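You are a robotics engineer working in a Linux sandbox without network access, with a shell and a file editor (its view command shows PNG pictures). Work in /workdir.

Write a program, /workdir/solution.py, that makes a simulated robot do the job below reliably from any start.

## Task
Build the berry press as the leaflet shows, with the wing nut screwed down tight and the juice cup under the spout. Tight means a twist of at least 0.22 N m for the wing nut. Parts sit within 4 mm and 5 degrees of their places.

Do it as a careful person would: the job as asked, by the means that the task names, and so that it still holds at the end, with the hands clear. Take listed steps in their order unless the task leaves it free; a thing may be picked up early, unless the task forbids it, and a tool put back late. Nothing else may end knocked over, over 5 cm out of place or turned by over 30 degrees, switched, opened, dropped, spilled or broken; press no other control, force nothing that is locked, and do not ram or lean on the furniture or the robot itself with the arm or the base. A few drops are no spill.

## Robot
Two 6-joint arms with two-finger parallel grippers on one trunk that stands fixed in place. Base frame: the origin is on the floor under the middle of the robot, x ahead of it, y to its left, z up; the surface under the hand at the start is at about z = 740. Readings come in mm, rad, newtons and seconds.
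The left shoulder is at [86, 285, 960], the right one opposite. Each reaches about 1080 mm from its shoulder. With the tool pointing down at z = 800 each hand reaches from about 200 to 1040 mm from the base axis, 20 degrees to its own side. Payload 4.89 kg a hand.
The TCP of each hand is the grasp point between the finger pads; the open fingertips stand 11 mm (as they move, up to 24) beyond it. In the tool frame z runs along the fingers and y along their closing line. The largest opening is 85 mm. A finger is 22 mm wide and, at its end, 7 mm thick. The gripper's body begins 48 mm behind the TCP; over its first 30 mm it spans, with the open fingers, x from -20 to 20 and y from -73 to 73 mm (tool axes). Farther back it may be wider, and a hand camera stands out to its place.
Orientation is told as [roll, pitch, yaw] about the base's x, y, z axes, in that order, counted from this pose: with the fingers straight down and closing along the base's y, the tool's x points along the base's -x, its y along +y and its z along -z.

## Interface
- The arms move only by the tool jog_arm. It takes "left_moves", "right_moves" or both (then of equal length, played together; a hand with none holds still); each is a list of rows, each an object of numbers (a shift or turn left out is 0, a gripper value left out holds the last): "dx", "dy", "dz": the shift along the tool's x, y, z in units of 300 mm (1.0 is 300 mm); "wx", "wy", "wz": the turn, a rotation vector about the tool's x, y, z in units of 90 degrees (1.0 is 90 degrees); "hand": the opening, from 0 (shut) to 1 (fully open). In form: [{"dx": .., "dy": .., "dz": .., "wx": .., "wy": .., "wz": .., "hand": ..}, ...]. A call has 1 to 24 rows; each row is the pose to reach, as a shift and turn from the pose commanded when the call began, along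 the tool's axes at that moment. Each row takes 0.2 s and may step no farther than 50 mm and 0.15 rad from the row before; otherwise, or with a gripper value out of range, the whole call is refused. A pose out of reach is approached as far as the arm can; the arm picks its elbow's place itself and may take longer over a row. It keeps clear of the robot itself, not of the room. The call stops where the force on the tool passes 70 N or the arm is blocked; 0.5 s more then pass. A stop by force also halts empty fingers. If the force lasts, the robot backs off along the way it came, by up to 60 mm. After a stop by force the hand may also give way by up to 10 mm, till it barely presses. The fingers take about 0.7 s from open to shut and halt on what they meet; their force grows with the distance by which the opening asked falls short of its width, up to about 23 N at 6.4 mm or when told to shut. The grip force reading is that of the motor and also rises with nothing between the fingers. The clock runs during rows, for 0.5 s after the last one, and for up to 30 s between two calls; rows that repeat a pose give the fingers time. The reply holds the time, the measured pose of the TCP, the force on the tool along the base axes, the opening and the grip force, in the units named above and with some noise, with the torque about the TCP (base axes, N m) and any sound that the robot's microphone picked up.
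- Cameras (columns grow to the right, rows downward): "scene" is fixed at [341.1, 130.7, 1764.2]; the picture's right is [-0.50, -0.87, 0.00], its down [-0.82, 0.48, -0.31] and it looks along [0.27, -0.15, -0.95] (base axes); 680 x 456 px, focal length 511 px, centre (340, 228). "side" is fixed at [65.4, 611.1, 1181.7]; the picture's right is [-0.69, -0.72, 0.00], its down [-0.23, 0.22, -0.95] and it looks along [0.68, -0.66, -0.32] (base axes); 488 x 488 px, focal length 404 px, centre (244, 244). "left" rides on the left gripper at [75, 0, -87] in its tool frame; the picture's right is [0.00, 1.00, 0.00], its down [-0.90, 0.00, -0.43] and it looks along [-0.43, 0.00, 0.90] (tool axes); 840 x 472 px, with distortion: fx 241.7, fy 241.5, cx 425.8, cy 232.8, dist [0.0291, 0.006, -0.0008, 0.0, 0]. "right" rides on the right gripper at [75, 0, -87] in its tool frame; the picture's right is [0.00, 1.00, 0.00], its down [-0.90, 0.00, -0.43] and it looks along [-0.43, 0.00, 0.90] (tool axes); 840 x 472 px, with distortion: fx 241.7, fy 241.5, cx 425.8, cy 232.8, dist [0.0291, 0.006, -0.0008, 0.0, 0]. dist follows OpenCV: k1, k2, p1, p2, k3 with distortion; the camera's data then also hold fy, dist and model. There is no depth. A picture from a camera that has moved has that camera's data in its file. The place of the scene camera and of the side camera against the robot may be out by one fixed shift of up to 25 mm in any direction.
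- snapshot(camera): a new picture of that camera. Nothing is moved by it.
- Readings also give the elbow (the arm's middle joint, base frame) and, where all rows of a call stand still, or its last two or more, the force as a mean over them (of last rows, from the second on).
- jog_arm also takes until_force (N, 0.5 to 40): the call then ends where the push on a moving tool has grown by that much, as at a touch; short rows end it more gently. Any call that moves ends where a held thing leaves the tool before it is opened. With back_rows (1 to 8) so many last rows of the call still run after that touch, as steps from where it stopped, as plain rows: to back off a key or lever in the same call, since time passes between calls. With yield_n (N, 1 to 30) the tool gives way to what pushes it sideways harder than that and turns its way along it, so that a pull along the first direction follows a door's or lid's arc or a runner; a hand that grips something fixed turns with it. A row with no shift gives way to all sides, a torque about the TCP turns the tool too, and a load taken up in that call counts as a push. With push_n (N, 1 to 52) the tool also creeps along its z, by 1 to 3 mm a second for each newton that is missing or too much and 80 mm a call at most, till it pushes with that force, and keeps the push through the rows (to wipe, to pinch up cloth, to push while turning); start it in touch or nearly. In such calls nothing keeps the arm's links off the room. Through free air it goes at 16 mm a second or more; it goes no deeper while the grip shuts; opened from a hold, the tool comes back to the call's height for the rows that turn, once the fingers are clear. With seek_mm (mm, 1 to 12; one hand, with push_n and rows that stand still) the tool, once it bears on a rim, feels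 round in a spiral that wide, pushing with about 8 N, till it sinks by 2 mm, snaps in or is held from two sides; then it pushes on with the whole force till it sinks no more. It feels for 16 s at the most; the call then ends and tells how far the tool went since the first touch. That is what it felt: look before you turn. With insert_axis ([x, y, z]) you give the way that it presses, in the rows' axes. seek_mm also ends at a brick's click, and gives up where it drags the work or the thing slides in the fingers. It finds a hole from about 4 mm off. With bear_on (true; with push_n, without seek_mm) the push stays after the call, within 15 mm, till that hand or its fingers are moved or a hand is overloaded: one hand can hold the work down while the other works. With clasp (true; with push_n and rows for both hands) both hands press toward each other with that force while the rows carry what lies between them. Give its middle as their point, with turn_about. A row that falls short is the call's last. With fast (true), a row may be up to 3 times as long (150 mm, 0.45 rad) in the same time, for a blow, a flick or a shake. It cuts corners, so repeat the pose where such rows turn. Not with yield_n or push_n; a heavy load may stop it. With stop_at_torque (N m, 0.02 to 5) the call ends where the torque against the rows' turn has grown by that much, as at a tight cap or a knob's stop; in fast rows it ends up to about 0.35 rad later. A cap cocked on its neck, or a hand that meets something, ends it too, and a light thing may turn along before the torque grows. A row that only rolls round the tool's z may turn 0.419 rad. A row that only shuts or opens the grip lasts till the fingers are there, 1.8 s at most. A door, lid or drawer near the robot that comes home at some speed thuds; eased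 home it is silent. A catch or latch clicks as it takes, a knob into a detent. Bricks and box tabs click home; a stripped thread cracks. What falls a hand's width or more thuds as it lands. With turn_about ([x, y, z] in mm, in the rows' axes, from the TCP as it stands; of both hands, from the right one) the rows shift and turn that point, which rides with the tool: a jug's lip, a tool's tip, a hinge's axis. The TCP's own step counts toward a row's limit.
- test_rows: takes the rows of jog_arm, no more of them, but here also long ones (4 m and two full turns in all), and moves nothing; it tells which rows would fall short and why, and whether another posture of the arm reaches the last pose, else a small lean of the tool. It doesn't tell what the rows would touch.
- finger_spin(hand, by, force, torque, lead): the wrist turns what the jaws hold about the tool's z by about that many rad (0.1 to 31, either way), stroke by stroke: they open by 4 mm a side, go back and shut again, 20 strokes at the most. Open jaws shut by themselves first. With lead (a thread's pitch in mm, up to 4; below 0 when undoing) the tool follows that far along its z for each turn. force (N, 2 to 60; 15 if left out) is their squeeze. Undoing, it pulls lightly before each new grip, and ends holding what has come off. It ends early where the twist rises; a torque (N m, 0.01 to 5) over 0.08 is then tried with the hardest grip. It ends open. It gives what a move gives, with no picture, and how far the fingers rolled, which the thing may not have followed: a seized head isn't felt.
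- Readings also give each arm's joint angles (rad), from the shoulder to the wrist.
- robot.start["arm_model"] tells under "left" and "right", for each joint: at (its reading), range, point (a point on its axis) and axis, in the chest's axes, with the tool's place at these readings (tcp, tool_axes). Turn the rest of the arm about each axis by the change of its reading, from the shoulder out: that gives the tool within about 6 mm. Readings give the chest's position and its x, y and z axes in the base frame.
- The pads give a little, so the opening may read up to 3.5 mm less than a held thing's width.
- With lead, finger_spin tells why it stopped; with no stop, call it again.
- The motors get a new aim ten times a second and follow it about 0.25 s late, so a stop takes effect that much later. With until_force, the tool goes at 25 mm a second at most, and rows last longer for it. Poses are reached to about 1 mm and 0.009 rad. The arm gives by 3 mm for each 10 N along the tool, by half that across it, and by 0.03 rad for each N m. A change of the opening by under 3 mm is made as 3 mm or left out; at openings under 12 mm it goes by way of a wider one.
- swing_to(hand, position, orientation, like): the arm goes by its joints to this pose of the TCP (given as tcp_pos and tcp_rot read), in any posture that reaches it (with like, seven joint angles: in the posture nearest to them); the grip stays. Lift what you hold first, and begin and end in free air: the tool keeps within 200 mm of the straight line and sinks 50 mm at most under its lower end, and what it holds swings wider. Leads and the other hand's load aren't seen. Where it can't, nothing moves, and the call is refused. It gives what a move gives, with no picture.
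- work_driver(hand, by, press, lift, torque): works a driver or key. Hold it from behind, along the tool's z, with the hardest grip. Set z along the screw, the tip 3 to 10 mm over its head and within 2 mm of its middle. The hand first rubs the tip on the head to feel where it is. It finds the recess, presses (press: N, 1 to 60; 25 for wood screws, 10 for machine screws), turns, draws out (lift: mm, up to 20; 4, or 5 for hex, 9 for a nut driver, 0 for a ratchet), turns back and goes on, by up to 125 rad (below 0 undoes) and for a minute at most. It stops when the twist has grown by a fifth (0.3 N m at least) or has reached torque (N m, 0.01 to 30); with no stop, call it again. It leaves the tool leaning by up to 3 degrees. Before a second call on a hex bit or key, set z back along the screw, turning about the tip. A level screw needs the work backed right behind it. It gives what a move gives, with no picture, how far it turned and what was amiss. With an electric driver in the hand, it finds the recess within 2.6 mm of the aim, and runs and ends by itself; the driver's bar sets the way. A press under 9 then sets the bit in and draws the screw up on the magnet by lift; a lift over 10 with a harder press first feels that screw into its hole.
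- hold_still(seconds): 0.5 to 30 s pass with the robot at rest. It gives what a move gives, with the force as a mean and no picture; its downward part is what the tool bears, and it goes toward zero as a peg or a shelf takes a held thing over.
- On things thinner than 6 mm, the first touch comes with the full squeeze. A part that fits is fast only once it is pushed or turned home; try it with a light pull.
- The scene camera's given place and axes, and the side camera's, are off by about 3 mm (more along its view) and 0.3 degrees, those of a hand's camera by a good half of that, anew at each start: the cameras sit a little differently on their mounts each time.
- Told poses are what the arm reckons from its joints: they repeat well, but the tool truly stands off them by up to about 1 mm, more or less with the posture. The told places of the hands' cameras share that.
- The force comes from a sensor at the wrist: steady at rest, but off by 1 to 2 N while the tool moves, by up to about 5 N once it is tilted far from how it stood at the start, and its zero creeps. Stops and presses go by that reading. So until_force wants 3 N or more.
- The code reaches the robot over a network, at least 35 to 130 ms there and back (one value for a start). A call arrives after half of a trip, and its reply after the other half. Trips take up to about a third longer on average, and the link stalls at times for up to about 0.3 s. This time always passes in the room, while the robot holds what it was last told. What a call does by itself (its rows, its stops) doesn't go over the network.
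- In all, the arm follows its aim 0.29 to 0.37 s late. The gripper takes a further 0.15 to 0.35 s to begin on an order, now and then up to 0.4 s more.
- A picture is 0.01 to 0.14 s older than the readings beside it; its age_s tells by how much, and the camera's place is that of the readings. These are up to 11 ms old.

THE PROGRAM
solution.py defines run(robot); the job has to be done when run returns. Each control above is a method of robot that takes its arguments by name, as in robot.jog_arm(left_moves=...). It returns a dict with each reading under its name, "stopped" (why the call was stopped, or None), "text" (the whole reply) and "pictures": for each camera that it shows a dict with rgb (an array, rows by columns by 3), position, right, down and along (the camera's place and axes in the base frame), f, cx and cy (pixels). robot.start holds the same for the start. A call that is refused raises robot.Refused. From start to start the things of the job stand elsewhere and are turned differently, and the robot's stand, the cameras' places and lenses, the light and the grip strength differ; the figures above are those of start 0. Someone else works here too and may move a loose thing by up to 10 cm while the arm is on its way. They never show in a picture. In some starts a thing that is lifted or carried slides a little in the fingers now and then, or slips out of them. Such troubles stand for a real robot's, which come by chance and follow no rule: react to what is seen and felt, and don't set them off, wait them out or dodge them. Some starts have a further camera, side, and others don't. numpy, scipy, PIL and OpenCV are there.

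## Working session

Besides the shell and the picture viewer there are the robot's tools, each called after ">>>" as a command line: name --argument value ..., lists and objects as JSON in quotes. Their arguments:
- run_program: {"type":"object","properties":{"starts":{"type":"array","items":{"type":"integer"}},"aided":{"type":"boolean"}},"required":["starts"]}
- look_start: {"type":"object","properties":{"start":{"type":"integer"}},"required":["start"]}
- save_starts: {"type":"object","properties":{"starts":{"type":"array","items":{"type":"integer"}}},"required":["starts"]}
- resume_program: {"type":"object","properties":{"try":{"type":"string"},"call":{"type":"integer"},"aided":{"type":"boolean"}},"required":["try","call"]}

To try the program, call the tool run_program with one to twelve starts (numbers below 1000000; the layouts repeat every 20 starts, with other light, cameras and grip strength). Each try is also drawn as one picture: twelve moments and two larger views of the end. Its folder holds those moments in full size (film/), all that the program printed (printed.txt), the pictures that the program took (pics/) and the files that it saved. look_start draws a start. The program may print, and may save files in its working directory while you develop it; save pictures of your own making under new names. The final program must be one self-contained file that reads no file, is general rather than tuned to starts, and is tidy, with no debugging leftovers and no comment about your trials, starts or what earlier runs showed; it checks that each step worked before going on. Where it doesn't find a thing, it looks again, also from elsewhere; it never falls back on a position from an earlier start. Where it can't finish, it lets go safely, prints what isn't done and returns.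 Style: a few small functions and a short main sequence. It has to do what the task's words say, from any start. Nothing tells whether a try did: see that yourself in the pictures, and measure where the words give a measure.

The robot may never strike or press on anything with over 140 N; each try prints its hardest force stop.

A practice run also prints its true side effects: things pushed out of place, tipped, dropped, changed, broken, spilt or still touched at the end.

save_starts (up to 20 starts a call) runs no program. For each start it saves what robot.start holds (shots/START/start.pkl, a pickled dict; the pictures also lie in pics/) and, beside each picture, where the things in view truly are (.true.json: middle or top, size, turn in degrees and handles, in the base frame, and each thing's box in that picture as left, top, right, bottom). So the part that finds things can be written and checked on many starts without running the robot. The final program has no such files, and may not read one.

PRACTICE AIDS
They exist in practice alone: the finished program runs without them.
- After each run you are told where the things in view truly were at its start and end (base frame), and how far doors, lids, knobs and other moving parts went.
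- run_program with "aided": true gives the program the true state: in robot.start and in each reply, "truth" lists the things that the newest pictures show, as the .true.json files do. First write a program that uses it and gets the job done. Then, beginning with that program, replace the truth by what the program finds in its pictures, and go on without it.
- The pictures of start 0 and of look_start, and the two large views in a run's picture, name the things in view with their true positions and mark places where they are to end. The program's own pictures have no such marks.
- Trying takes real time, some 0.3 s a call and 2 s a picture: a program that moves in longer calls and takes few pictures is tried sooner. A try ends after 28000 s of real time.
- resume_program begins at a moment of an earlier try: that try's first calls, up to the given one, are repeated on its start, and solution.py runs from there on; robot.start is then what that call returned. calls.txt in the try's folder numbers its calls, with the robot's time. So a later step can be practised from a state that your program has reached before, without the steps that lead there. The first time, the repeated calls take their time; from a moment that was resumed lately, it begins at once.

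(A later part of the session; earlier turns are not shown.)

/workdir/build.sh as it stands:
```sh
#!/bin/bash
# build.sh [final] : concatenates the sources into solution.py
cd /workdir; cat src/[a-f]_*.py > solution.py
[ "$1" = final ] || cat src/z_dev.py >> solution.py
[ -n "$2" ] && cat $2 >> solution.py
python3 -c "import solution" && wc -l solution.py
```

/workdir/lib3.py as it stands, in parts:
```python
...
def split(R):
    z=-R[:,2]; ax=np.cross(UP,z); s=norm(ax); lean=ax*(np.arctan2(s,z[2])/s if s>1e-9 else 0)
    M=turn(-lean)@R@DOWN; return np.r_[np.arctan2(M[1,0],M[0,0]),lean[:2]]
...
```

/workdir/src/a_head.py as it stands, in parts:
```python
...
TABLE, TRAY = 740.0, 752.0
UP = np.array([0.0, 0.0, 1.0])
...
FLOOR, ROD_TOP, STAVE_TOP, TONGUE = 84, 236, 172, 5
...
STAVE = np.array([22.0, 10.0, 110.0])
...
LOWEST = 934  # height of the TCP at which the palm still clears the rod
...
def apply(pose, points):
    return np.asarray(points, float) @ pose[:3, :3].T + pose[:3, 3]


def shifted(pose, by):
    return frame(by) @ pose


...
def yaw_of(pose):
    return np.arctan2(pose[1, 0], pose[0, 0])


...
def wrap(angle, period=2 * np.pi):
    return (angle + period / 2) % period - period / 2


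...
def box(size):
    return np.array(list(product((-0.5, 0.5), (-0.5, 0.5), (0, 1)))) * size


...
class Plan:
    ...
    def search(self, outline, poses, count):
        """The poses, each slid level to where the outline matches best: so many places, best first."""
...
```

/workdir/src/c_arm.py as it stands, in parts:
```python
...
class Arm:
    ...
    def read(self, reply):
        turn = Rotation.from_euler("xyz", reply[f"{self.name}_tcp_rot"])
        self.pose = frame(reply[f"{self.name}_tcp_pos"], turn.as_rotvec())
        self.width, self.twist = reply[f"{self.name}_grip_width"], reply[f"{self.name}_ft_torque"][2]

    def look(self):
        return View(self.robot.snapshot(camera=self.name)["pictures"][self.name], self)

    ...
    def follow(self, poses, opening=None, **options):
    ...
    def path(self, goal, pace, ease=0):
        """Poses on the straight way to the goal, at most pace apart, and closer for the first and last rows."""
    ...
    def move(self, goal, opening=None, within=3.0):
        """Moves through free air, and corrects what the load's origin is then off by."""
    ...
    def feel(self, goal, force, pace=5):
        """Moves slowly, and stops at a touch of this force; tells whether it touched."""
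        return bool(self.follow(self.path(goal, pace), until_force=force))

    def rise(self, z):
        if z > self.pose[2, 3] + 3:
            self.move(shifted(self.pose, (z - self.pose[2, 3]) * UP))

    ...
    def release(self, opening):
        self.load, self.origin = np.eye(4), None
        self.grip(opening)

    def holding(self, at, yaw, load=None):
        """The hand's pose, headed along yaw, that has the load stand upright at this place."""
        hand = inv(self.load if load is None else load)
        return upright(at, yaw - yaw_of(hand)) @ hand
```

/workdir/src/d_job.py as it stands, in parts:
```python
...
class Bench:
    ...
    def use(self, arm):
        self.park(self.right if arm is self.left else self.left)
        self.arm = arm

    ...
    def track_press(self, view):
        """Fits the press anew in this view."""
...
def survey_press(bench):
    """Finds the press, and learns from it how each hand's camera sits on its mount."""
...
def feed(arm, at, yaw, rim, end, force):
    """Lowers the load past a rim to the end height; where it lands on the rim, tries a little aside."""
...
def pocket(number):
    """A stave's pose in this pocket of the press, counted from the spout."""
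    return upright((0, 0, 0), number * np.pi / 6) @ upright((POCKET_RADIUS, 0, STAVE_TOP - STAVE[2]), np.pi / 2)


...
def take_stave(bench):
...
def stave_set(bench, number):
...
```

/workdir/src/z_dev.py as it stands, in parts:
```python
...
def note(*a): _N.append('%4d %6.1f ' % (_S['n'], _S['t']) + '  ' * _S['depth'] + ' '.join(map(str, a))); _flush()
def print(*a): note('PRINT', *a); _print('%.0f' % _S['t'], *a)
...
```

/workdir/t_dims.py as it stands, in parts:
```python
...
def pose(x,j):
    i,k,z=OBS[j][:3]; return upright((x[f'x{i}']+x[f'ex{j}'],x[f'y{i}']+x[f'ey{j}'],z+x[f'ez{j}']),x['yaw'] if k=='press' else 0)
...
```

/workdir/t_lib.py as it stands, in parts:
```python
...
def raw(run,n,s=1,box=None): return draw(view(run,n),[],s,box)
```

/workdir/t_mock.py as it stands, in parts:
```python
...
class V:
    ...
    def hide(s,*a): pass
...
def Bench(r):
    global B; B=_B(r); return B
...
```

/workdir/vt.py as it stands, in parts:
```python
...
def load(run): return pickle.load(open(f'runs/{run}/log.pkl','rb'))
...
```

View /tmp/a.png

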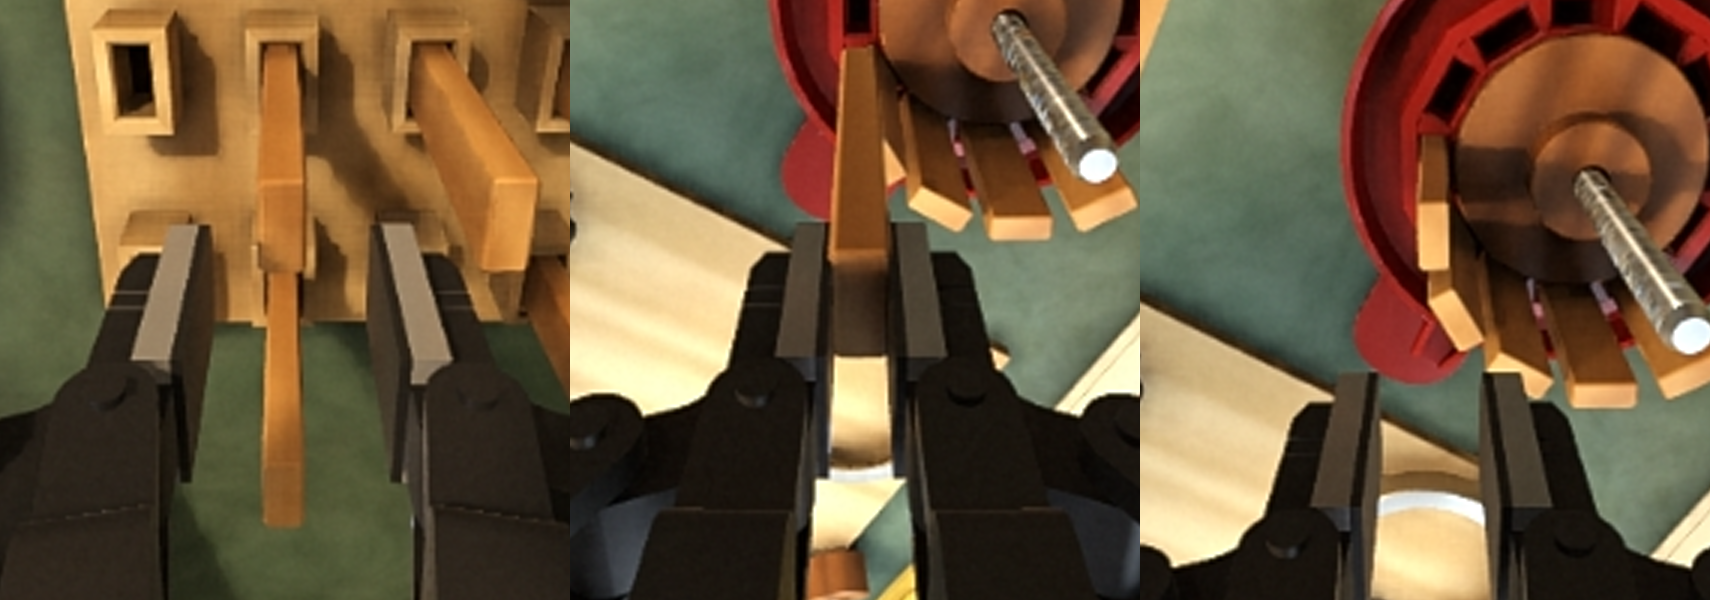

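```bash
cd /workdir && grep -n "" runs/017_start7/notes.txt | sed -n '/does not go/,+3p' | cut -c1-160 | head; grep -n "!" runs/017_start7/notes.txt | cut -c1-90 | head -40; python3 - <<'E'
import pickle
T=pickle.load(open('/workdir/runs/017_start7/trace.pkl','rb'))
for r in T[68:70]:
    print([k for k in r]); print(r.get('truth')[:2] if r.get('truth') else None)
E
```

```text
56: 187  283.7   PRINT Trouble: the part does not go in
57: 192  293.5   ! left [848.2, 269.9, 893.7] F [0.4, 0.1, 1.2] w 10.1 stopped in row 5 (left hand): the force on the tool changed by as much
58: 193  294.9   release [848.2 269.9 893.8 y-0.030 t-0.005,0.002]
59: 197  300.5   fit v197 press_ 0.93 OK [773.3 111.0 740.0 y-1.637 t0.000,0.000]
39: 113  193.0   ! left [742.5, 64.5, 940.9] F [1.0, 0.2, 1.2] w 10.1 stopped in row 3 (le
40: 118  199.1   ! left [743.3, 64.9, 941.7] F [0.4, 0.0, 0.3] w 10.1 stopped in row 4 (le
41: 124  206.4   ! left [743.5, 65.2, 941.2] F [0.3, -0.3, 1.3] w 10.1 stopped in row 4 (l
42: 127  210.1   ! left [741.4, 65.8, 943.1] F [0.3, -0.2, 1.2] w 10.1 stopped in row 4 (l
43: 130  213.9   ! left [741.2, 64.9, 943.2] F [0.5, -0.5, 2.0] w 10.1 stopped in row 4 (l
44: 133  217.7   ! left [741.9, 63.5, 943.0] F [0.2, -0.1, 0.9] w 10.1 stopped in row 4 (l
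45: 137  222.6   ! left [743.3, 64.0, 942.5] F [0.2, 0.3, 0.8] w 10.1 stopped in row 4 (le
46: 140  226.4   ! left [745.7, 64.5, 942.2] F [0.7, -0.4, 1.2] w 10.1 stopped in row 4 (l
47: 145  232.4   ! left [744.6, 66.5, 942.4] F [0.4, 0.2, 1.2] w 10.1 stopped in row 4 (le
48: 151  239.7   ! left [742.8, 67.6, 942.5] F [0.2, 0.2, 1.2] w 10.1 stopped in row 4 (le
49: 156  245.8   ! left [741.0, 67.5, 942.5] F [0.6, -0.6, 1.8] w 10.1 stopped in row 4 (l
50: 162  253.1   ! left [740.3, 66.8, 942.4] F [0.5, -0.4, 1.1] w 10.1 stopped in row 4 (l
51: 165  256.8   ! left [739.4, 64.6, 942.3] F [1.1, -0.7, 1.7] w 10.1 stopped in row 4 (l
52: 171  264.1   ! left [739.8, 62.7, 941.9] F [0.2, -0.1, 0.8] w 10.1 stopped in row 4 (l
53: 177  271.4   ! left [742.1, 62.3, 941.7] F [0.3, 0.2, 1.0] w 10.1 stopped in row 4 (le
54: 181  276.4   ! left [743.3, 62.4, 941.8] F [0.6, -0.1, 0.9] w 10.1 stopped in row 4 (l
55: 186  282.5   ! left [744.9, 62.8, 941.4] F [0.4, -0.3, 1.8] w 10.1 stopped in row 4 (l
57: 192  293.5   ! left [848.2, 269.9, 893.7] F [0.4, 0.1, 1.2] w 10.1 stopped in row 5 (l
80: 251  389.9   ! left [723.3, 86.2, 939.2] F [0.5, 0.1, 1.1] w 10.1 stopped in row 3 (le
81: 257  397.3   ! left [724.4, 86.2, 940.0] F [0.8, 0.1, 0.2] w 10.1 stopped in row 4 (le
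82: 260  401.2   ! left [724.0, 87.6, 940.3] F [0.7, -0.4, 0.7] w 10.1 stopped in row 4 (l
83: 265  407.3   ! left [722.8, 87.9, 941.6] F [0.5, 0.0, 1.0] w 10.1 stopped in row 4 (le
84: 269  412.3   ! left [721.5, 86.8, 941.4] F [0.8, 0.5, 0.7] w 10.1 stopped in row 4 (le
109: 324  506.8   ! left [823.0, 134.0, 939.4] F [0.4, 0.2, 1.2] w 10.1 stopped in row 3 (
['stopped', 'text', 'time', 'left_tcp_pos', 'left_tcp_rot', 'left_wrist_force', 'left_ft_torque', 'left_grip_width', 'left_finger_force', 'left_joint angles', 'left_elbow', 'right_tcp_pos', 'right_tcp_rot', 'right_wrist_force', 'right_ft_torque', 'right_grip_width', 'right_finger_force', 'right_joint angles', 'right_elbow', "left joints allow a turn about the tool's z of", 'chest position', 'chest axes', 'truth']
[{'name': 'press base', 'centre': [771.0, 73.0, 858.0], 'size': [265.0, 190.0, 236.0], 'yaw': -94.0, 'tilt': 0, 'foot_top_z': [740.0, 976.0]}, {'name': 'stave', 'centre': [698.0, 406.0, 807.0], 'size': [10.0, 22.0, 110.0], 'yaw': -90.0, 'tilt': 0, 'foot_top_z': [752.0, 862.0]}]
['stopped', 'text', 'time', 'left_tcp_pos', 'left_tcp_rot', 'left_wrist_force', 'left_ft_torque', 'left_grip_width', 'left_finger_force', 'left_joint angles', 'left_elbow', 'right_tcp_pos', 'right_tcp_rot', 'right_wrist_force', 'right_ft_torque', 'right_grip_width', 'right_finger_force', 'right_joint angles', 'right_elbow', "left joints allow a turn about the tool's z of", 'chest position', 'chest axes', 'truth']
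[{'name': 'press base', 'centre': [771.0, 73.0, 858.0], 'size': [265.0, 190.0, 236.0], 'yaw': -94.0, 'tilt': 0, 'foot_top_z': [740.0, 976.0]}, {'name': 'stave', 'centre': [698.0, 406.0, 807.0], 'size': [10.0, 22.0, 110.0], 'yaw': -90.0, 'tilt': 0, 'foot_top_z': [752.0, 862.0]}]
```

```bash
cd /workdir && sed -n 33,40p runs/017_start7/notes.txt | cut -c1-160; sed -n 76,86p runs/017_start7/notes.txt | cut -c1-160;  python3 - <<'E'
import pickle,numpy as np
T=pickle.load(open('/workdir/runs/017_start7/trace.pkl','rb'))
for i in list(range(103,132))+list(range(245,276)):
    r=T[i]; p=np.array(r['left_tcp_pos'])
    s=[t for t in r.get('truth') or [] if t['name']=='stave']
    b=[t for t in r.get('truth') or [] if t['name']=='press base']
    if not s: continue
    t=min(s,key=lambda t:np.linalg.norm(np.array(t['centre'])-p+[0,0,63]))
    print(i+1,p,r['left_tcp_rot'],t['centre'],t['yaw'],t['tilt'],t['foot_top_z'],b and b[0]['centre'],r['left_wrist_force'],r['left_ft_torque'])
E
cat > t1.py <<'E'
exec(open('t_lib.py').read())
ns=[d['n'] for d in pickle.load(open('runs/017_start7/views.pkl','rb'))]; print(ns)
E
python3 t1.py
```

```text
  99  168.8   fit v99 stave_ 0.85 OK [798.6 60.1 802.0 y0.455 t0.000,0.000]
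  99  168.8 ======== True
  99  168.8 > achieve    -1
 102  173.3   fit v102 stave_ 0.90 OK [848.1 270.7 752.0 y-0.024 t0.000,0.000]
 105  177.9   take [848.1 270.2 870.5 y-0.024 t-0.005,0.002] w 10.1 load [0.2 1.1 -118.5 y0.000 t0.005,-0.002]
 109  184.2   fit v109 press_ 0.92 OK [773.2 111.4 740.0 y-1.636 t0.000,0.000]
 113  193.0   ! left [742.5, 64.5, 940.9] F [1.0, 0.2, 1.2] w 10.1 stopped in row 3 (left hand): the force on the tool changed by as much
 118  199.1   ! left [743.3, 64.9, 941.7] F [0.4, 0.0, 0.3] w 10.1 stopped in row 4 (left hand): the force on the tool changed by as much
 234  360.5 > achieve    -2
 237  365.6   fit v237 stave_ 0.83 OK [848.1 316.0 752.0 y-0.022 t0.000,0.000]
 243  373.7   take [847.8 315.6 869.9 y-0.021 t0.002,-0.005] w 10.1 load [-0.3 0.1 -117.9 y-0.001 t-0.002,0.005]
 247  380.8   fit v247 press_ 0.92 OK [773.6 111.4 740.0 y-1.639 t0.000,0.000]
 251  389.9   ! left [723.3, 86.2, 939.2] F [0.5, 0.1, 1.1] w 10.1 stopped in row 3 (left hand): the force on the tool changed by as much
 257  397.3   ! left [724.4, 86.2, 940.0] F [0.8, 0.1, 0.2] w 10.1 stopped in row 4 (left hand): the force on the tool changed by as much
 260  401.2   ! left [724.0, 87.6, 940.3] F [0.7, -0.4, 0.7] w 10.1 stopped in row 4 (left hand): the force on the tool changed by as much
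 265  407.3   ! left [722.8, 87.9, 941.6] F [0.5, 0.0, 1.0] w 10.1 stopped in row 4 (left hand): the force on the tool changed by as much
 269  412.3   ! left [721.5, 86.8, 941.4] F [0.8, 0.5, 0.7] w 10.1 stopped in row 4 (left hand): the force on the tool changed by as much
 273  417.5   release [723.0 84.9 934.2 y-1.113 t-0.005,-0.007]
 275  419.5   fit v275 press_ 0.90 OK [774.0 111.1 740.0 y-1.635 t0.000,0.000]
104 [848.1 270.2 870.6] [-0.005, 0.002, -0.024] [847.0, 271.0, 807.0] -90.0 0 [752.0, 862.0] [771.0, 73.0, 858.0] [0.3, -0.1, 0.6] [0.02, 0.05, 0.01]
105 [848.1 270.2 870.5] [-0.005, 0.002, -0.024] [848.0, 270.0, 807.0] -92.0 0 [752.0, 862.0] [771.0, 73.0, 858.0] [0.3, 0.2, 0.5] [-0.03, 0.04, 0.01]
106 [ 846.9  270.4 1041.6] [-0.005, 0.002, -0.024] [846.0, 270.0, 977.0] -91.0 0 [922.0, 1032.0] [771.0, 73.0, 858.0] [0.6, 0.4, -0.2] [-0.04, 0.07, -0.02]
107 [ 716.1  139.5 1042.4] [0.005, 0.007, -0.585] [715.0, 141.0, 978.0] -123.0 1 [922.0, 1033.0] [771.0, 73.0, 858.0] [0.4, 0.8, 0.0] [-0.11, 0.08, 0.0]
108 [ 741.9   64.4 1043.3] [-0.002, -0.005, -0.593] [742.0, 65.0, 978.0] -124.0 0 [923.0, 1034.0] [771.0, 73.0, 858.0] [0.0, 0.7, -0.1] [-0.11, 0.02, 0.0]
[3, 5, 8, 12, 16, 20, 23, 27, 31, 35, 37, 39, 43, 48, 57, 60, 63, 71, 80, 83, 90, 99, 102, 109, 197, 200, 207, 213, 216, 225, 234, 237, 247, 275, 278, 287, 294, 297, 303, 309, 312, 318, 333, 336, 342, 349, 352, 361, 370, 373, 379, 388]Traceback (most recent call last):
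  File "<stdin>", line 4, in <module>
KeyError: 'left_tcp_pos'
```

```bash
cd /workdir && python3 - <<'E'
import pickle,numpy as np
T=pickle.load(open('/workdir/runs/017_start7/trace.pkl','rb'))
for i in list(range(109,132))+list(range(245,276)):
    r=T[i]
    if 'left_tcp_pos' not in r: continue
    p=np.array(r['left_tcp_pos'])
    s=[t for t in r.get('truth') or [] if t['name']=='stave']
    b=[t for t in r.get('truth') or [] if t['name']=='press base']
    if not s: continue
    t=min(s,key=lambda t:np.linalg.norm(np.array(t['centre'])-p+[0,0,63]))
    print(i+1,p,r['left_tcp_rot'],t['centre'],t['yaw'],t['tilt'],t['foot_top_z'],b and b[0]['centre'][:2],r['left_wrist_force'],r['left_ft_torque'][:2])
E
cat > t1.py <<'E'
exec(open('t_lib.py').read())
ims=[raw('017_start7',109,4,(370,170,480,320)),raw('017_start7',247,4,(370,170,480,320)),raw('017_start7',275,4,(370,150,480,300))]
cv2.imwrite('/tmp/a.png',np.hstack(ims))
E
python3 t1.py
```

```text
110 [ 742.2   65.7 1043.3] [-0.005, 0.004, -0.585] [741.0, 66.0, 978.0] -123.0 0 [923.0, 1033.0] [771.0, 73.0] [0.5, 0.7, -0.1] [-0.1, 0.09]
111 [ 743.2   65.3 1043.2] [-0.005, 0.004, -0.585] [742.0, 66.0, 978.0] -123.0 0 [923.0, 1033.0] [771.0, 73.0] [-0.1, 0.3, -0.1] [-0.04, -0.01]
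112 [742.3  64.6 944. ] [0.004, 0.007, -0.593] [742.0, 66.0, 879.0] -124.0 1 [824.0, 934.0] [771.0, 73.0] [0.4, 0.2, 0.2] [-0.06, 0.07]
113 [742.5  64.5 940.9] [-0.002, -0.007, -0.585] [742.0, 64.0, 876.0] -123.0 0 [821.0, 931.0] [771.0, 73.0] [1.0, 0.2, 1.2] [-0.08, -0.01]
114 [742.5  64.3 945.9] [-0.002, -0.005, -0.585] [742.0, 65.0, 881.0] -123.0 0 [826.0, 936.0] [771.0, 73.0] [0.3, 0.2, -0.6] [-0.03, 0.04]
115 [743.7  64.9 947.5] [-0.002, -0.005, -0.585] [744.0, 65.0, 883.0] -123.0 0 [828.0, 938.0] [771.0, 73.0] [0.1, -0.1, -0.2] [-0.01, 0.0]
116 [743.3  66.3 947.7] [-0.002, -0.005, -0.585] [743.0, 66.0, 883.0] -123.0 0 [828.0, 938.0] [771.0, 73.0] [0.1, 0.0, 0.0] [0.0, -0.01]
117 [742.9  65.3 947.7] [-0.002, -0.005, -0.585] [743.0, 65.0, 883.0] -123.0 0 [828.0, 938.0] [771.0, 73.0] [0.5, 0.4, 0.0] [-0.05, 0.08]
118 [743.3  64.9 941.7] [0.004, 0.003, -0.593] [742.0, 65.0, 877.0] -124.0 0 [822.0, 932.0] [771.0, 73.0] [0.4, 0.0, 0.3] [-0.08, 0.01]
119 [743.3  64.8 946.8] [0.004, 0.007, -0.593] [742.0, 65.0, 882.0] -124.0 1 [827.0, 937.0] [771.0, 73.0] [0.4, 0.4, -0.8] [-0.05, 0.06]
120 [743.   66.  947.7] [-0.004, -0.005, -0.593] [743.0, 66.0, 883.0] -124.0 1 [828.0, 938.0] [771.0, 73.0] [0.3, -0.1, -0.5] [0.01, 0.06]
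121 [742.4  67.3 947.8] [-0.002, -0.005, -0.593] [742.0, 67.0, 883.0] -124.0 1 [828.0, 938.0] [771.0, 73.0] [-0.1, 0.2, -0.4] [-0.03, -0.02]
122 [742.5  67.5 946.5] [-0.002, -0.004, -0.593] [742.0, 67.0, 882.0] -124.0 1 [827.0, 937.0] [771.0, 73.0] [0.2, 0.0, 0.1] [0.01, 0.01]
123 [742.1  66.2 947.5] [-0.002, -0.005, -0.593] [742.0, 66.0, 883.0] -124.0 1 [828.0, 938.0] [771.0, 73.0] [0.4, 0.1, -0.4] [0.0, 0.06]
124 [743.5  65.2 941.2] [-0.007, -0.002, -0.585] [743.0, 65.0, 876.0] -124.0 1 [821.0, 931.0] [771.0, 73.0] [0.3, -0.3, 1.3] [-0.13, 0.02]
125 [743.5  65.3 946.8] [-0.005, 0.0, -0.585] [743.0, 65.0, 882.0] -124.0 1 [827.0, 937.0] [771.0, 73.0] [0.0, 0.0, -0.7] [0.01, -0.02]
126 [741.4  66.2 947.4] [0.003, 0.002, -0.585] [741.0, 67.0, 883.0] -124.0 0 [828.0, 938.0] [771.0, 73.0] [0.4, 0.3, 0.0] [-0.05, 0.05]
127 [741.4  65.8 943.1] [0.003, 0.0, -0.593] [740.0, 67.0, 879.0] -124.0 1 [824.0, 934.0] [771.0, 73.0] [0.3, -0.2, 1.2] [-0.01, -0.01]
128 [741.4  66.  948.4] [0.003, 0.002, -0.593] [740.0, 67.0, 884.0] -124.0 1 [829.0, 939.0] [771.0, 73.0] [0.5, 0.2, -0.6] [-0.02, 0.08]
129 [740.9  64.9 948.2] [0.003, 0.002, -0.584] [740.0, 66.0, 884.0] -123.0 1 [828.0, 939.0] [771.0, 73.0] [0.1, 0.4, -0.6] [-0.04, 0.04]
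130 [741.2  64.9 943.2] [-0.002, -0.002, -0.593] [740.0, 66.0, 879.0] -124.0 1 [823.0, 934.0] [771.0, 73.0] [0.5, -0.5, 2.0] [-0.03, 0.03]
131 [741.   64.9 948.2] [-0.002, 0.0, -0.593] [740.0, 66.0, 884.0] -124.0 1 [828.0, 939.0] [771.0, 73.0] [-0.2, 0.2, -0.4] [-0.03, -0.02]
132 [741.6  63.7 947.9] [-0.002, 0.0, -0.593] [740.0, 65.0, 884.0] -124.0 1 [828.0, 939.0] [771.0, 73.0] [0.0, 0.4, -0.4] [-0.08, 0.01]
246 [ 722.3   86.4 1041.8] [-0.005, -0.005, -1.11] [722.0, 87.0, 979.0] -154.0 0 [924.0, 1034.0] [771.0, 73.0] [0.8, 0.7, -0.4] [-0.1, 0.13]
248 [ 723.8   87.  1041.6] [0.009, -0.005, -1.119] [724.0, 88.0, 979.0] -154.0 0 [924.0, 1034.0] [771.0, 73.0] [0.2, 0.4, -0.3] [-0.07, 0.03]
249 [ 722.2   86.2 1041.7] [0.009, -0.005, -1.119] [723.0, 87.0, 979.0] -154.0 0 [924.0, 1034.0] [771.0, 73.0] [0.2, 0.7, -0.2] [-0.1, 0.01]
250 [723.4  87.1 943.7] [-0.005, -0.006, -1.119] [723.0, 88.0, 881.0] -154.0 0 [826.0, 936.0] [771.0, 73.0] [0.4, 0.1, 0.1] [-0.01, 0.06]
251 [723.3  86.2 939.2] [0.002, -0.014, -1.11] [723.0, 86.0, 876.0] -154.0 0 [821.0, 931.0] [771.0, 73.0] [0.5, 0.1, 1.1] [-0.1, 0.08]
252 [723.2  86.3 944.3] [0.002, -0.012, -1.11] [723.0, 86.0, 881.0] -154.0 0 [826.0, 936.0] [771.0, 73.0] [-0.1, 0.1, -0.3] [-0.01, 0.01]
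253 [724.5  86.8 946.1] [-0.005, -0.007, -1.119] [724.0, 87.0, 883.0] -154.0 0 [828.0, 938.0] [771.0, 73.0] [0.2, 0.4, -0.8] [-0.07, 0.04]
254 [726.   87.5 947. ] [-0.005, -0.007, -1.119] [726.0, 88.0, 884.0] -154.0 0 [829.0, 939.0] [771.0, 73.0] [0.3, 0.2, -0.9] [-0.03, 0.04]
255 [724.8  88.  947.1] [-0.005, -0.007, -1.119] [725.0, 88.0, 884.0] -154.0 0 [829.0, 939.0] [771.0, 73.0] [0.2, 0.5, -0.4] [-0.08, 0.02]
256 [725.7  87.5 946.9] [-0.003, -0.007, -1.119] [725.0, 88.0, 884.0] -154.0 0 [829.0, 939.0] [771.0, 73.0] [0.1, 0.4, -0.4] [-0.06, 0.02]
257 [724.4  86.2 940. ] [0.001, -0.002, -1.112] [724.0, 87.0, 877.0] -154.0 0 [822.0, 932.0] [771.0, 73.0] [0.8, 0.1, 0.2] [-0.05, 0.09]
258 [724.5  86.3 944.9] [0.002, 0.0, -1.11] [724.0, 87.0, 882.0] -154.0 0 [827.0, 937.0] [771.0, 73.0] [0.2, 0.1, -0.5] [-0.03, 0.03]
259 [724.2  88.6 946.8] [-0.005, -0.007, -1.119] [724.0, 89.0, 884.0] -154.0 1 [829.0, 939.0] [771.0, 73.0] [0.4, 0.0, -0.9] [0.0, 0.07]
260 [724.   87.6 940.3] [0.009, -0.009, -1.112] [724.0, 88.0, 878.0] -154.0 0 [823.0, 933.0] [771.0, 73.0] [0.7, -0.4, 0.7] [-0.02, 0.0]
261 [724.1  87.7 944.9] [0.009, -0.007, -1.11] [724.0, 88.0, 882.0] -154.0 0 [827.0, 937.0] [771.0, 73.0] [0.3, 0.4, -0.9] [-0.06, 0.04]
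262 [723.3  88.3 946.8] [-0.005, -0.007, -1.119] [723.0, 89.0, 884.0] -154.0 1 [829.0, 939.0] [771.0, 73.0] [0.6, 0.3, -0.8] [-0.05, 0.09]
263 [722.8  89.2 948. ] [-0.003, -0.007, -1.119] [722.0, 89.0, 885.0] -154.0 1 [830.0, 940.0] [771.0, 73.0] [0.7, 0.5, -0.3] [-0.07, 0.11]
264 [722.7  89.  946.8] [-0.003, -0.007, -1.119] [722.0, 89.0, 884.0] -154.0 1 [829.0, 939.0] [771.0, 73.0] [0.4, -0.1, -0.6] [0.01, 0.08]
265 [722.8  87.9 941.6] [-0.002, -0.007, -1.119] [722.0, 88.0, 879.0] -154.0 1 [824.0, 934.0] [771.0, 73.0] [0.5, 0.0, 1.0] [-0.05, 0.01]
266 [722.6  88.  946. ] [-0.003, -0.007, -1.119] [722.0, 88.0, 883.0] -154.0 1 [828.0, 938.0] [771.0, 73.0] [0.5, -0.1, -0.8] [0.0, 0.05]
267 [722.4  87.1 947.2] [-0.003, -0.007, -1.119] [722.0, 87.0, 884.0] -154.0 1 [829.0, 939.0] [771.0, 73.0] [0.5, 0.5, -0.6] [-0.08, 0.07]
268 [722.4  87.2 947.1] [-0.003, -0.007, -1.119] [722.0, 87.0, 884.0] -154.0 1 [829.0, 939.0] [771.0, 73.0] [0.4, 0.3, -0.7] [-0.04, 0.06]
269 [721.5  86.8 941.4] [0.005, 0.0, -1.11] [721.0, 88.0, 879.0] -154.0 1 [824.0, 934.0] [771.0, 73.0] [0.8, 0.5, 0.7] [-0.06, 0.02]
270 [721.3  87.  946.1] [0.003, 0.0, -1.11] [721.0, 88.0, 884.0] -154.0 1 [828.0, 939.0] [771.0, 73.0] [0.4, 0.3, -0.7] [-0.04, 0.06]
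271 [723.2  86.3 947.3] [-0.004, -0.007, -1.119] [723.0, 87.0, 884.0] -154.0 1 [829.0, 940.0] [771.0, 73.0] [0.2, 0.6, -0.8] [-0.1, 0.04]
272 [723.   84.9 934. ] [0.004, -0.007, -1.113] [723.0, 85.0, 871.0] -154.0 0 [816.0, 926.0] [771.0, 73.0] [0.3, 0.0, -0.1] [0.0, 0.06]
273 [723.   84.9 934.2] [0.004, -0.007, -1.113] [723.0, 85.0, 857.0] -154.0 0 [802.0, 912.0] [771.0, 73.0] [0.2, 0.2, 0.3] [-0.04, 0.05]
274 [ 723.1   85.  1029.5] [0.004, -0.007, -1.113] [723.0, 85.0, 857.0] -154.0 0 [802.0, 912.0] [771.0, 73.0] [0.6, 0.4, -0.7] [-0.06, 0.09]
276 [ 696.6  361.6 1031.1] [0.002, 0.0, -0.002] [698.0, 361.0, 807.0] -90.0 0 [752.0, 862.0] [771.0, 73.0] [0.6, -0.3, 0.3] [0.04, 0.07]
```

View /tmp/a.png

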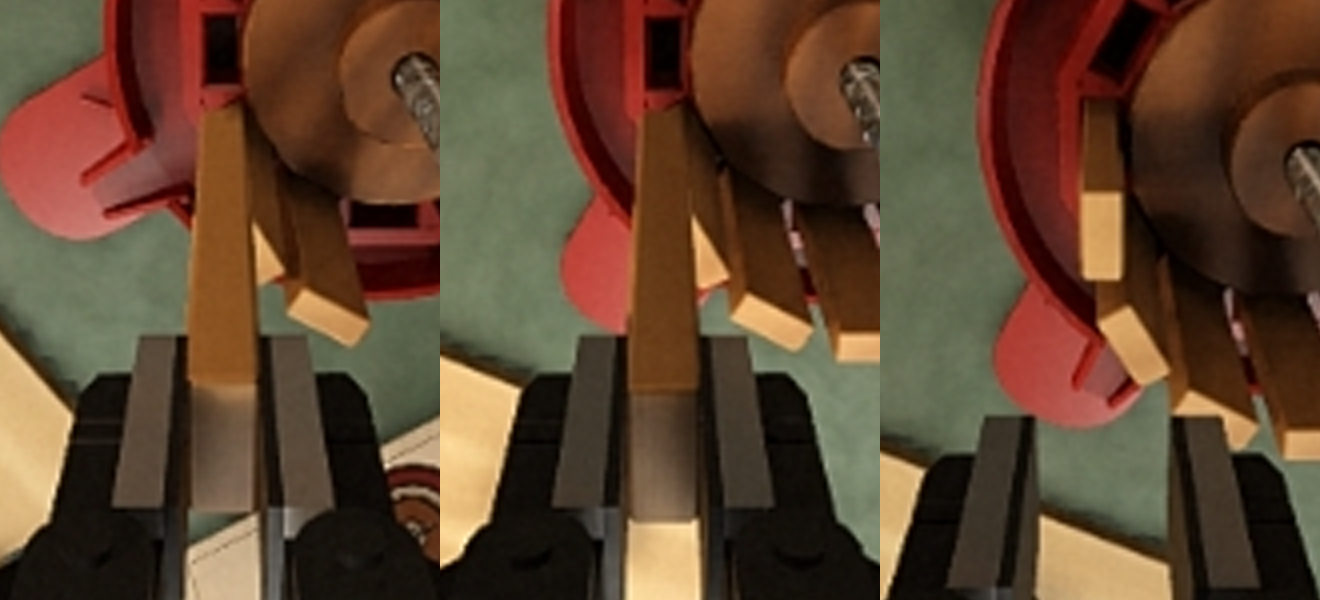

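```bash
cd /workdir && cat > x_feed.py <<'E'

def _run(robot):
    bench = Bench(robot)
    survey_press(bench)
    bench.use(bench.left)
    arm = bench.left
    for number in (2, -3):
        take_stave(bench)
        z = TABLE + STAVE_TOP + 12
        goal = bench.press @ pocket(number)
        yaw = wrap(yaw_of(goal), np.pi)
        arm.rise(z + STAVE[2] + 8 + 60)
        arm.move(arm.holding((*goal[:2, 3], z + 60), yaw))
        for method in ('f10', 'f25', 'plain', 'yield') if number == 2 else ('yieldf', 'push', 'f25', 'plain'):
          out = []
          for off in ((0, 0), (1.5, 0), (-1.5, 0), (0, 1.5), (0, -1.5), (2.2, 2.2), (-2.2, -2.2)):
            goal = bench.press @ pocket(number)
            arm.move(arm.holding((*goal[:2, 3], 831), yaw))
            if off in ((0, 0), (2.2, 2.2)):
                view = arm.look()
                view.hide(apply(arm.pose @ arm.load, box(STAVE + 2)))
                bench.track_press(view)
                goal = bench.press @ pocket(number)
            at = apply(goal, (*off, 0))[:2]
            y = yaw + wrap(yaw_of(goal) - yaw, np.pi)
            arm.move(arm.holding((*at, 829), y), within=0.8)
            end = arm.holding((*at, 816), y)
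            if method == 'f10': s = arm.feel(end, 10)
            if method == 'f25': s = arm.feel(end, 25)
            if method == 'plain': s = arm.follow(arm.path(end, 3))
            if method == 'yield': s = arm.follow(arm.path(end, 3), yield_n=2)
            if method == 'yieldf': s = arm.follow(arm.path(end, 3), yield_n=2, until_force=20)
            if method == 'push': s = arm.follow(arm.path(end, 3), until_force=18)
            r = _T[-1]
            st = min((t for t in r['truth'] if t['name'] == 'stave'), key=lambda t: norm(np.array(t['centre']) - arm.pose[:3, 3] + [0, 0, 63]))
            b = [t for t in r['truth'] if t['name'] == 'press base']
            note(method, off, bool(s), 'tcp', r['left_tcp_pos'], 'F', r['left_wrist_force'], st['centre'], st['foot_top_z'][0], 'in' if st['foot_top_z'][0] < 819.5 else 'OUT', b and b[0]['centre'], b and b[0]['yaw'])
            arm.move(shifted(arm.pose, (949 - arm.pose[2, 3]) * UP))
        feed(arm, goal[:2, 3], y, TABLE + FLOOR, LOWEST + arm.load[2, 3], 20)
        arm.release(18)
        stave_set(bench, number)
E
./build.sh dev x_feed.py
```

```text
1147 solution.py
```

>>> run_program --starts '[0,7,5]' --aided true

```text
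start 0: the program ran to its end; ended at 481 s after 354 calls; force stops 0; side effects: none; picture: runs/018_start0/film.png
truly, at the start (base frame, mm): press base middle [729.0, 88.0, 858.0], turned -89.0 degrees; stave middle [637.0, 408.0, 807.0], turned -90.0 degrees; stave middle [637.0, 362.0, 807.0], turned -90.0 degrees; stave middle [637.0, 317.0, 807.0], turned -90.0 degrees; stave middle [637.0, 272.0, 807.0], turned -90.0 degrees; stave middle [712.0, 408.0, 807.0], turned -90.0 degrees; stave middle [712.0, 362.0, 807.0], turned -90.0 degrees; stave middle [712.0, 317.0, 807.0], turned -90.0 degrees; stave middle [712.0, 272.0, 807.0], turned -90.0 degrees; stave middle [787.0, 408.0, 807.0], turned -90.0 degrees; stave middle [787.0, 362.0, 807.0], turned -90.0 degrees; stave middle [787.0, 317.0, 807.0], turned -90.0 degrees; stave middle [787.0, 272.0, 807.0], turned -90.0 degrees; hoop middle [784.0, -180.0, 761.0], turned -90.0 degrees; pressing board middle [647.0, -162.0, 769.0], turned -90.0 degrees; spacer block middle [599.0, -284.0, 766.0], turned -165.0 degrees
truly, at the end (base frame, mm): press base middle [729.0, 88.0, 858.0], turned -89.0 degrees; stave middle [637.0, 407.0, 807.0], turned -90.0 degrees; stave middle [637.0, 362.0, 807.0], turned -90.0 degrees; stave middle [637.0, 317.0, 807.0], turned -90.0 degrees; stave middle [777.0, 98.0, 857.0], turned -30.0 degrees; stave middle [712.0, 407.0, 807.0], turned -90.0 degrees; stave middle [712.0, 362.0, 807.0], turned -90.0 degrees; stave middle [712.0, 317.0, 807.0], turned -90.0 degrees; stave middle [673.0, 125.0, 857.0], turned -179.0 degrees; stave middle [787.0, 408.0, 807.0], turned -90.0 degrees; stave middle [787.0, 363.0, 807.0], turned -90.0 degrees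; stave middle [787.0, 318.0, 807.0], turned -90.0 degrees; stave middle [787.0, 273.0, 807.0], turned -90.0 degrees; hoop middle [784.0, -180.0, 761.0], turned -90.0 degrees; pressing board middle [647.0, -162.0, 769.0], turned -90.0 degrees; spacer block middle [599.0, -284.0, 766.0], turned -165.0 degrees
sim 480.4 real 971

start 7: the program ran to its end; ended at 501 s after 370 calls; force stops 0; side effects: none; picture: runs/018_start7/film.png
truly, at the start (base frame, mm): press base middle [771.0, 73.0, 858.0], turned -94.0 degrees; stave middle [698.0, 406.0, 807.0], turned -90.0 degrees; stave middle [698.0, 361.0, 807.0], turned -90.0 degrees; stave middle [698.0, 316.0, 807.0], turned -90.0 degrees; stave middle [697.0, 271.0, 807.0], turned -90.0 degrees; stave middle [773.0, 406.0, 807.0], turned -90.0 degrees; stave middle [773.0, 361.0, 807.0], turned -90.0 degrees; stave middle [773.0, 316.0, 807.0], turned -90.0 degrees; stave middle [772.0, 271.0, 807.0], turned -90.0 degrees; stave middle [848.0, 406.0, 807.0], turned -90.0 degrees; stave middle [848.0, 361.0, 807.0], turned -90.0 degrees; stave middle [848.0, 316.0, 807.0], turned -90.0 degrees; stave middle [847.0, 271.0, 807.0], turned -90.0 degrees; hoop middle [963.0, -234.0, 757.0], turned -177.0 degrees; pressing board middle [697.0, -162.0, 769.0], turned -90.0 degrees; spacer block middle [715.0, -285.0, 766.0], turned 37.0 degrees
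truly, at the end (base frame, mm): press base middle [771.0, 73.0, 858.0], turned -94.0 degrees; stave middle [698.0, 407.0, 807.0], turned -90.0 degrees; stave middle [698.0, 362.0, 807.0], turned -90.0 degrees; stave middle [698.0, 317.0, 807.0], turned -90.0 degrees; stave middle [820.0, 79.0, 857.0], turned -34.0 degrees; stave middle [773.0, 406.0, 807.0], turned -90.0 degrees; stave middle [773.0, 361.0, 807.0], turned -90.0 degrees; stave middle [773.0, 316.0, 807.0], turned -90.0 degrees; stave middle [718.0, 114.0, 857.0], turned -4.0 degrees; stave middle [848.0, 406.0, 807.0], turned -90.0 degrees; stave middle [848.0, 361.0, 807.0], turned -90.0 degrees; stave middle [848.0, 316.0, 807.0], turned -90.0 degrees; stave middle [847.0, 271.0, 807.0], turned -90.0 degrees; hoop middle [963.0, -234.0, 757.0], turned -177.0 degrees; pressing board middle [697.0, -162.0, 769.0], turned -90.0 degrees; spacer block middle [715.0, -285.0, 766.0], turned 37.0 degrees
sim 501.1 real 1013

start 5: the program ran to its end; ended at 501 s after 367 calls; force stops 0; side effects: none; picture: runs/018_start5/film.png
truly, at the start (base frame, mm): press base middle [597.0, 54.0, 858.0], turned -89.0 degrees; stave middle [549.0, 407.0, 807.0], turned -88.0 degrees; stave middle [551.0, 362.0, 807.0], turned -88.0 degrees; stave middle [552.0, 317.0, 807.0], turned -88.0 degrees; stave middle [554.0, 273.0, 807.0], turned -88.0 degrees; stave middle [624.0, 410.0, 807.0], turned -88.0 degrees; stave middle [625.0, 365.0, 807.0], turned -88.0 degrees; stave middle [627.0, 320.0, 807.0], turned -88.0 degrees; stave middle [629.0, 275.0, 807.0], turned -88.0 degrees; stave middle [699.0, 413.0, 807.0], turned -88.0 degrees; stave middle [700.0, 368.0, 807.0], turned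 -88.0 degrees; stave middle [702.0, 323.0, 807.0], turned -88.0 degrees; stave middle [703.0, 278.0, 807.0], turned -88.0 degrees; hoop middle [684.0, -180.0, 761.0], turned -90.0 degrees; pressing board middle [547.0, -162.0, 769.0], turned -90.0 degrees; spacer block middle [597.0, -375.0, 754.0], turned -109.0 degrees
truly, at the end (base frame, mm): press base middle [597.0, 54.0, 858.0], turned -89.0 degrees; stave middle [549.0, 407.0, 807.0], turned -88.0 degrees; stave middle [551.0, 362.0, 807.0], turned -88.0 degrees; stave middle [552.0, 317.0, 807.0], turned -88.0 degrees; stave middle [645.0, 64.0, 857.0], turned -30.0 degrees; stave middle [624.0, 410.0, 807.0], turned -88.0 degrees; stave middle [625.0, 365.0, 807.0], turned -88.0 degrees; stave middle [627.0, 320.0, 807.0], turned -88.0 degrees; stave middle [540.0, 90.0, 857.0], turned -179.0 degrees; stave middle [699.0, 413.0, 807.0], turned -88.0 degrees; stave middle [700.0, 368.0, 807.0], turned -88.0 degrees; stave middle [702.0, 323.0, 807.0], turned -88.0 degrees; stave middle [703.0, 278.0, 807.0], turned -88.0 degrees; hoop middle [684.0, -180.0, 761.0], turned -90.0 degrees; pressing board middle [547.0, -162.0, 769.0], turned -90.0 degrees; spacer block middle [597.0, -375.0, 754.0], turned -109.0 degrees
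sim 500.8 real 1003
```

```bash
cd /workdir && for s in 0 7 5; do echo start $s; grep -E " (f10|f25|plain|yield|yieldf|push) " runs/018_start$s/notes.txt | python3 -c "
import sys,re,collections
d=collections.OrderedDict(); k=0
for i,l in enumerate(sys.stdin):
    m=re.search(r'(\w+) (\(.*?\)) (\w+) tcp \[(.*?)\] F \[(.*?)\] \[(.*?)\] ([\d.]+) (\w+) (.*)',l)
    d.setdefault((i//7,m[1]),[]).append('%s%s/%s/%s'%('S' if m[3]=='True' else '-',m[7][:3],m[4].split()[-1][:5],m[5].split()[-1]))
for k,v in d.items(): print('%-8s'%k[1],*['%-17s'%x for x in v])
"; done; grep -E " (plain|yield) " runs/018_start7/notes.txt | cut -c1-170 | head -14
```

```text
start 0
f10      -816/934.2/0.6    S821/939.1/-0.3   S821/939.5/0.8    S821/939.5/0.8    -821/939.3/9.0    S824/942.2/1.5    S821/939.5/1.2   
f25      -816/933.9/-0.1   -816/934.1/0.5    -815/933.6/0.3    -815/933.5/0.5    -821/939.8/10.7   -824/941.8/15.0   -822/939.7/10.7  
plain    -815/933.6/0.5    -816/933.9/-0.5   -816/934.6/0.4    -815/933.6/0.8    -821/939.7/10.7   -824/941.8/15.1   -821/939.2/9.4   
yield    -817/934.5/0.0    -818/935.9/-0.2   -816/934.3/0.0    -817/935.5/-0.2   -816/934.4/0.3    -822/940.3/6.2    -822/940.3/5.8   
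yieldf   -818/936.2/-0.2   -818/937.0/-0.3   -817/935.8/-0.2   -816/934.6/0.1    -821/940.0/6.5    -822/940.7/7.8    -821/939.9/5.9   
push     -816/934.8/-0.2   -815/933.9/0.4    -815/933.8/0.5    -821/939.8/12.2   -821/939.7/11.1   -824/942.0/15.5   -817/934.7/0.2   
f25      -816/934.4/0.2    -816/934.4/-0.4   -816/934.3/-0.8   -821/939.4/10.3   -821/939.3/9.9    -824/941.5/13.6   -821/939.1/9.1   
plain    -816/934.4/0.0    -816/933.8/-0.5   -816/934.0/0.3    -821/939.1/8.3    -822/939.4/10.2   -824/941.4/13.9   -817/934.3/0.9   
start 7
f10      -816/933.7/0.2    -815/932.8/0.3    -815/933.0/-0.1   -819/937.2/1.7    -816/933.5/-0.2   S824/941.6/1.4    -821/939.1/9.6   
f25      -816/934.3/0.3    -815/933.0/0.7    -815/934.3/0.5    -815/934.0/0.2    -815/933.9/0.0    -822/941.7/14.2   -822/941.4/14.3  
plain    -814/933.6/0.6    -821/940.3/12.6   -814/933.5/1.0    -815/933.8/0.0    -821/940.1/11.1   -824/942.9/16.0   -815/933.7/1.1   
yield    -816/935.4/0.1    -812/934.0/0.5    -814/935.3/-0.1   -813/934.9/0.7    -812/933.5/0.3    -823/945.2/8.8    -821/943.0/7.4   
yieldf   -821/939.3/7.7    -822/939.8/5.7    -816/934.2/0.2    -818/936.1/-0.2   -817/934.7/-0.4   -823/941.3/7.7    -817/935.5/-0.8  
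push     -821/939.6/11.5   -815/933.5/-0.3   -821/939.2/9.8    -816/934.5/-0.1   -816/934.3/-0.1   -824/941.9/13.5   -821/939.1/9.4   
f25      -815/933.6/0.0    -821/939.5/8.9    -821/939.0/9.4    -821/939.2/10.1   -816/933.7/-0.1   -823/940.9/12.0   -821/938.9/9.6   
plain    -816/934.2/0.4    -821/939.1/9.7    -816/933.8/-0.2   -816/934.0/-0.7   -816/933.9/-0.3   -823/940.9/13.5   -821/939.1/8.9   
start 5
f10      -816/934.0/-1.3   -816/933.9/-0.1   S824/941.4/0.8    -816/934.3/-2.4   S822/939.6/-0.1   S822/939.3/1.0    S824/941.2/0.9   
f25      -816/933.5/-0.6   -821/938.6/9.7    -816/933.9/-0.2   -816/933.7/-0.9   -816/934.2/-0.4   -821/938.7/9.7    -823/940.4/13.5  
plain    -817/934.6/-0.7   -817/934.3/-0.4   -821/939.1/9.2    -816/934.2/0.1    -821/938.7/10.1   -821/938.5/8.7    -822/940.1/11.5  
yield    -817/934.1/-0.3   -817/935.0/-0.3   -818/935.4/-1.0   -817/934.9/-1.1   -822/939.2/5.2    -822/939.0/4.6    -823/940.5/6.5   
yieldf   -822/940.3/5.1    -822/939.3/6.0    -824/941.3/6.9    -823/940.3/5.6    -818/935.6/-1.8   -821/938.7/3.1    -824/941.5/6.9   
push     -822/939.2/9.6    -815/933.3/-0.8   -822/939.4/11.6   -822/939.3/12.2   -816/933.7/-1.1   -824/941.5/16.7   S824/941.3/1.1   
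f25      -816/933.9/0.6    -816/933.4/-0.6   -824/941.1/14.8   -822/939.9/12.9   -821/939.0/10.3   -821/938.6/11.0   -824/941.0/15.6  
plain    -822/939.1/10.3   -816/933.3/-0.4   -824/941.1/14.8   -822/939.4/12.1   -821/938.6/9.2    -824/941.3/14.1   -822/939.3/12.3  
 122  176.5 plain (0, 0) False tcp [819.8, 79.5, 933.6] F [0.0, 0.2, 0.6] [820.0, 79.0, 869.0] 814.0 in [771.0, 73.0, 858.0] -94.0
 127  183.5 plain (1.5, 0) False tcp [820.3, 80.6, 940.3] F [-1.4, -1.2, 12.6] [820.0, 80.0, 876.0] 821.0 OUT [771.0, 73.0, 858.0] -94.0
 134  192.4 plain (-1.5, 0) False tcp [819.1, 78.5, 933.5] F [1.2, 2.0, 1.0] [819.0, 78.0, 870.0] 814.0 in [771.0, 73.0, 858.0] -94.0
 139  199.4 plain (0, 1.5) False tcp [818.9, 80.4, 933.8] F [0.1, -1.0, 0.0] [819.0, 80.0, 870.0] 815.0 in [771.0, 73.0, 858.0] -94.0
 143  205.3 plain (0, -1.5) False tcp [821.5, 78.7, 940.1] F [-1.5, 0.4, 11.1] [821.0, 79.0, 876.0] 821.0 OUT [771.0, 73.0, 858.0] -94.0
 149  212.1 plain (2.2, 2.2) False tcp [819.8, 82.6, 942.9] F [-0.4, 0.3, 16.0] [819.0, 82.0, 879.0] 824.0 OUT [771.0, 73.0, 858.0] -94.0
 156  221.0 plain (-2.2, -2.2) False tcp [820.6, 77.4, 933.7] F [1.4, 2.1, 1.1] [820.0, 78.0, 870.0] 815.0 in [771.0, 73.0, 858.0] -94.0
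 161  227.0 yield (0, 0) False tcp [819.4, 79.2, 935.4] F [0.5, 0.2, 0.1] [820.0, 79.0, 872.0] 816.0 in [771.0, 73.0, 858.0] -94.0
 166  234.0 yield (1.5, 0) False tcp [820.5, 79.9, 934.0] F [-0.3, -0.4, 0.5] [820.0, 79.0, 867.0] 812.0 in [771.0, 73.0, 858.0] -94.0
 173  243.3 yield (-1.5, 0) False tcp [819.0, 79.2, 935.3] F [-0.8, -1.0, -0.1] [819.0, 79.0, 869.0] 814.0 in [771.0, 73.0, 858.0] -94.0
 178  250.3 yield (0, 1.5) False tcp [819.0, 79.9, 934.9] F [-0.6, -0.9, 0.7] [819.0, 79.0, 868.0] 813.0 in [771.0, 73.0, 858.0] -94.0
 183  257.3 yield (0, -1.5) False tcp [820.5, 79.4, 933.5] F [0.1, -0.4, 0.3] [820.0, 79.0, 867.0] 812.0 in [771.0, 73.0, 858.0] -94.0
 189  264.4 yield (2.2, 2.2) False tcp [820.1, 82.4, 945.2] F [0.0, -0.3, 8.8] [820.0, 82.0, 879.0] 823.0 OUT [771.0, 73.0, 858.0] -94.0
 195  272.2 yield (-2.2, -2.2) False tcp [820.7, 77.3, 943.0] F [0.5, 0.8, 7.4] [820.0, 77.0, 877.0] 821.0 OUT [771.0, 73.0, 858.0] -94.0
```

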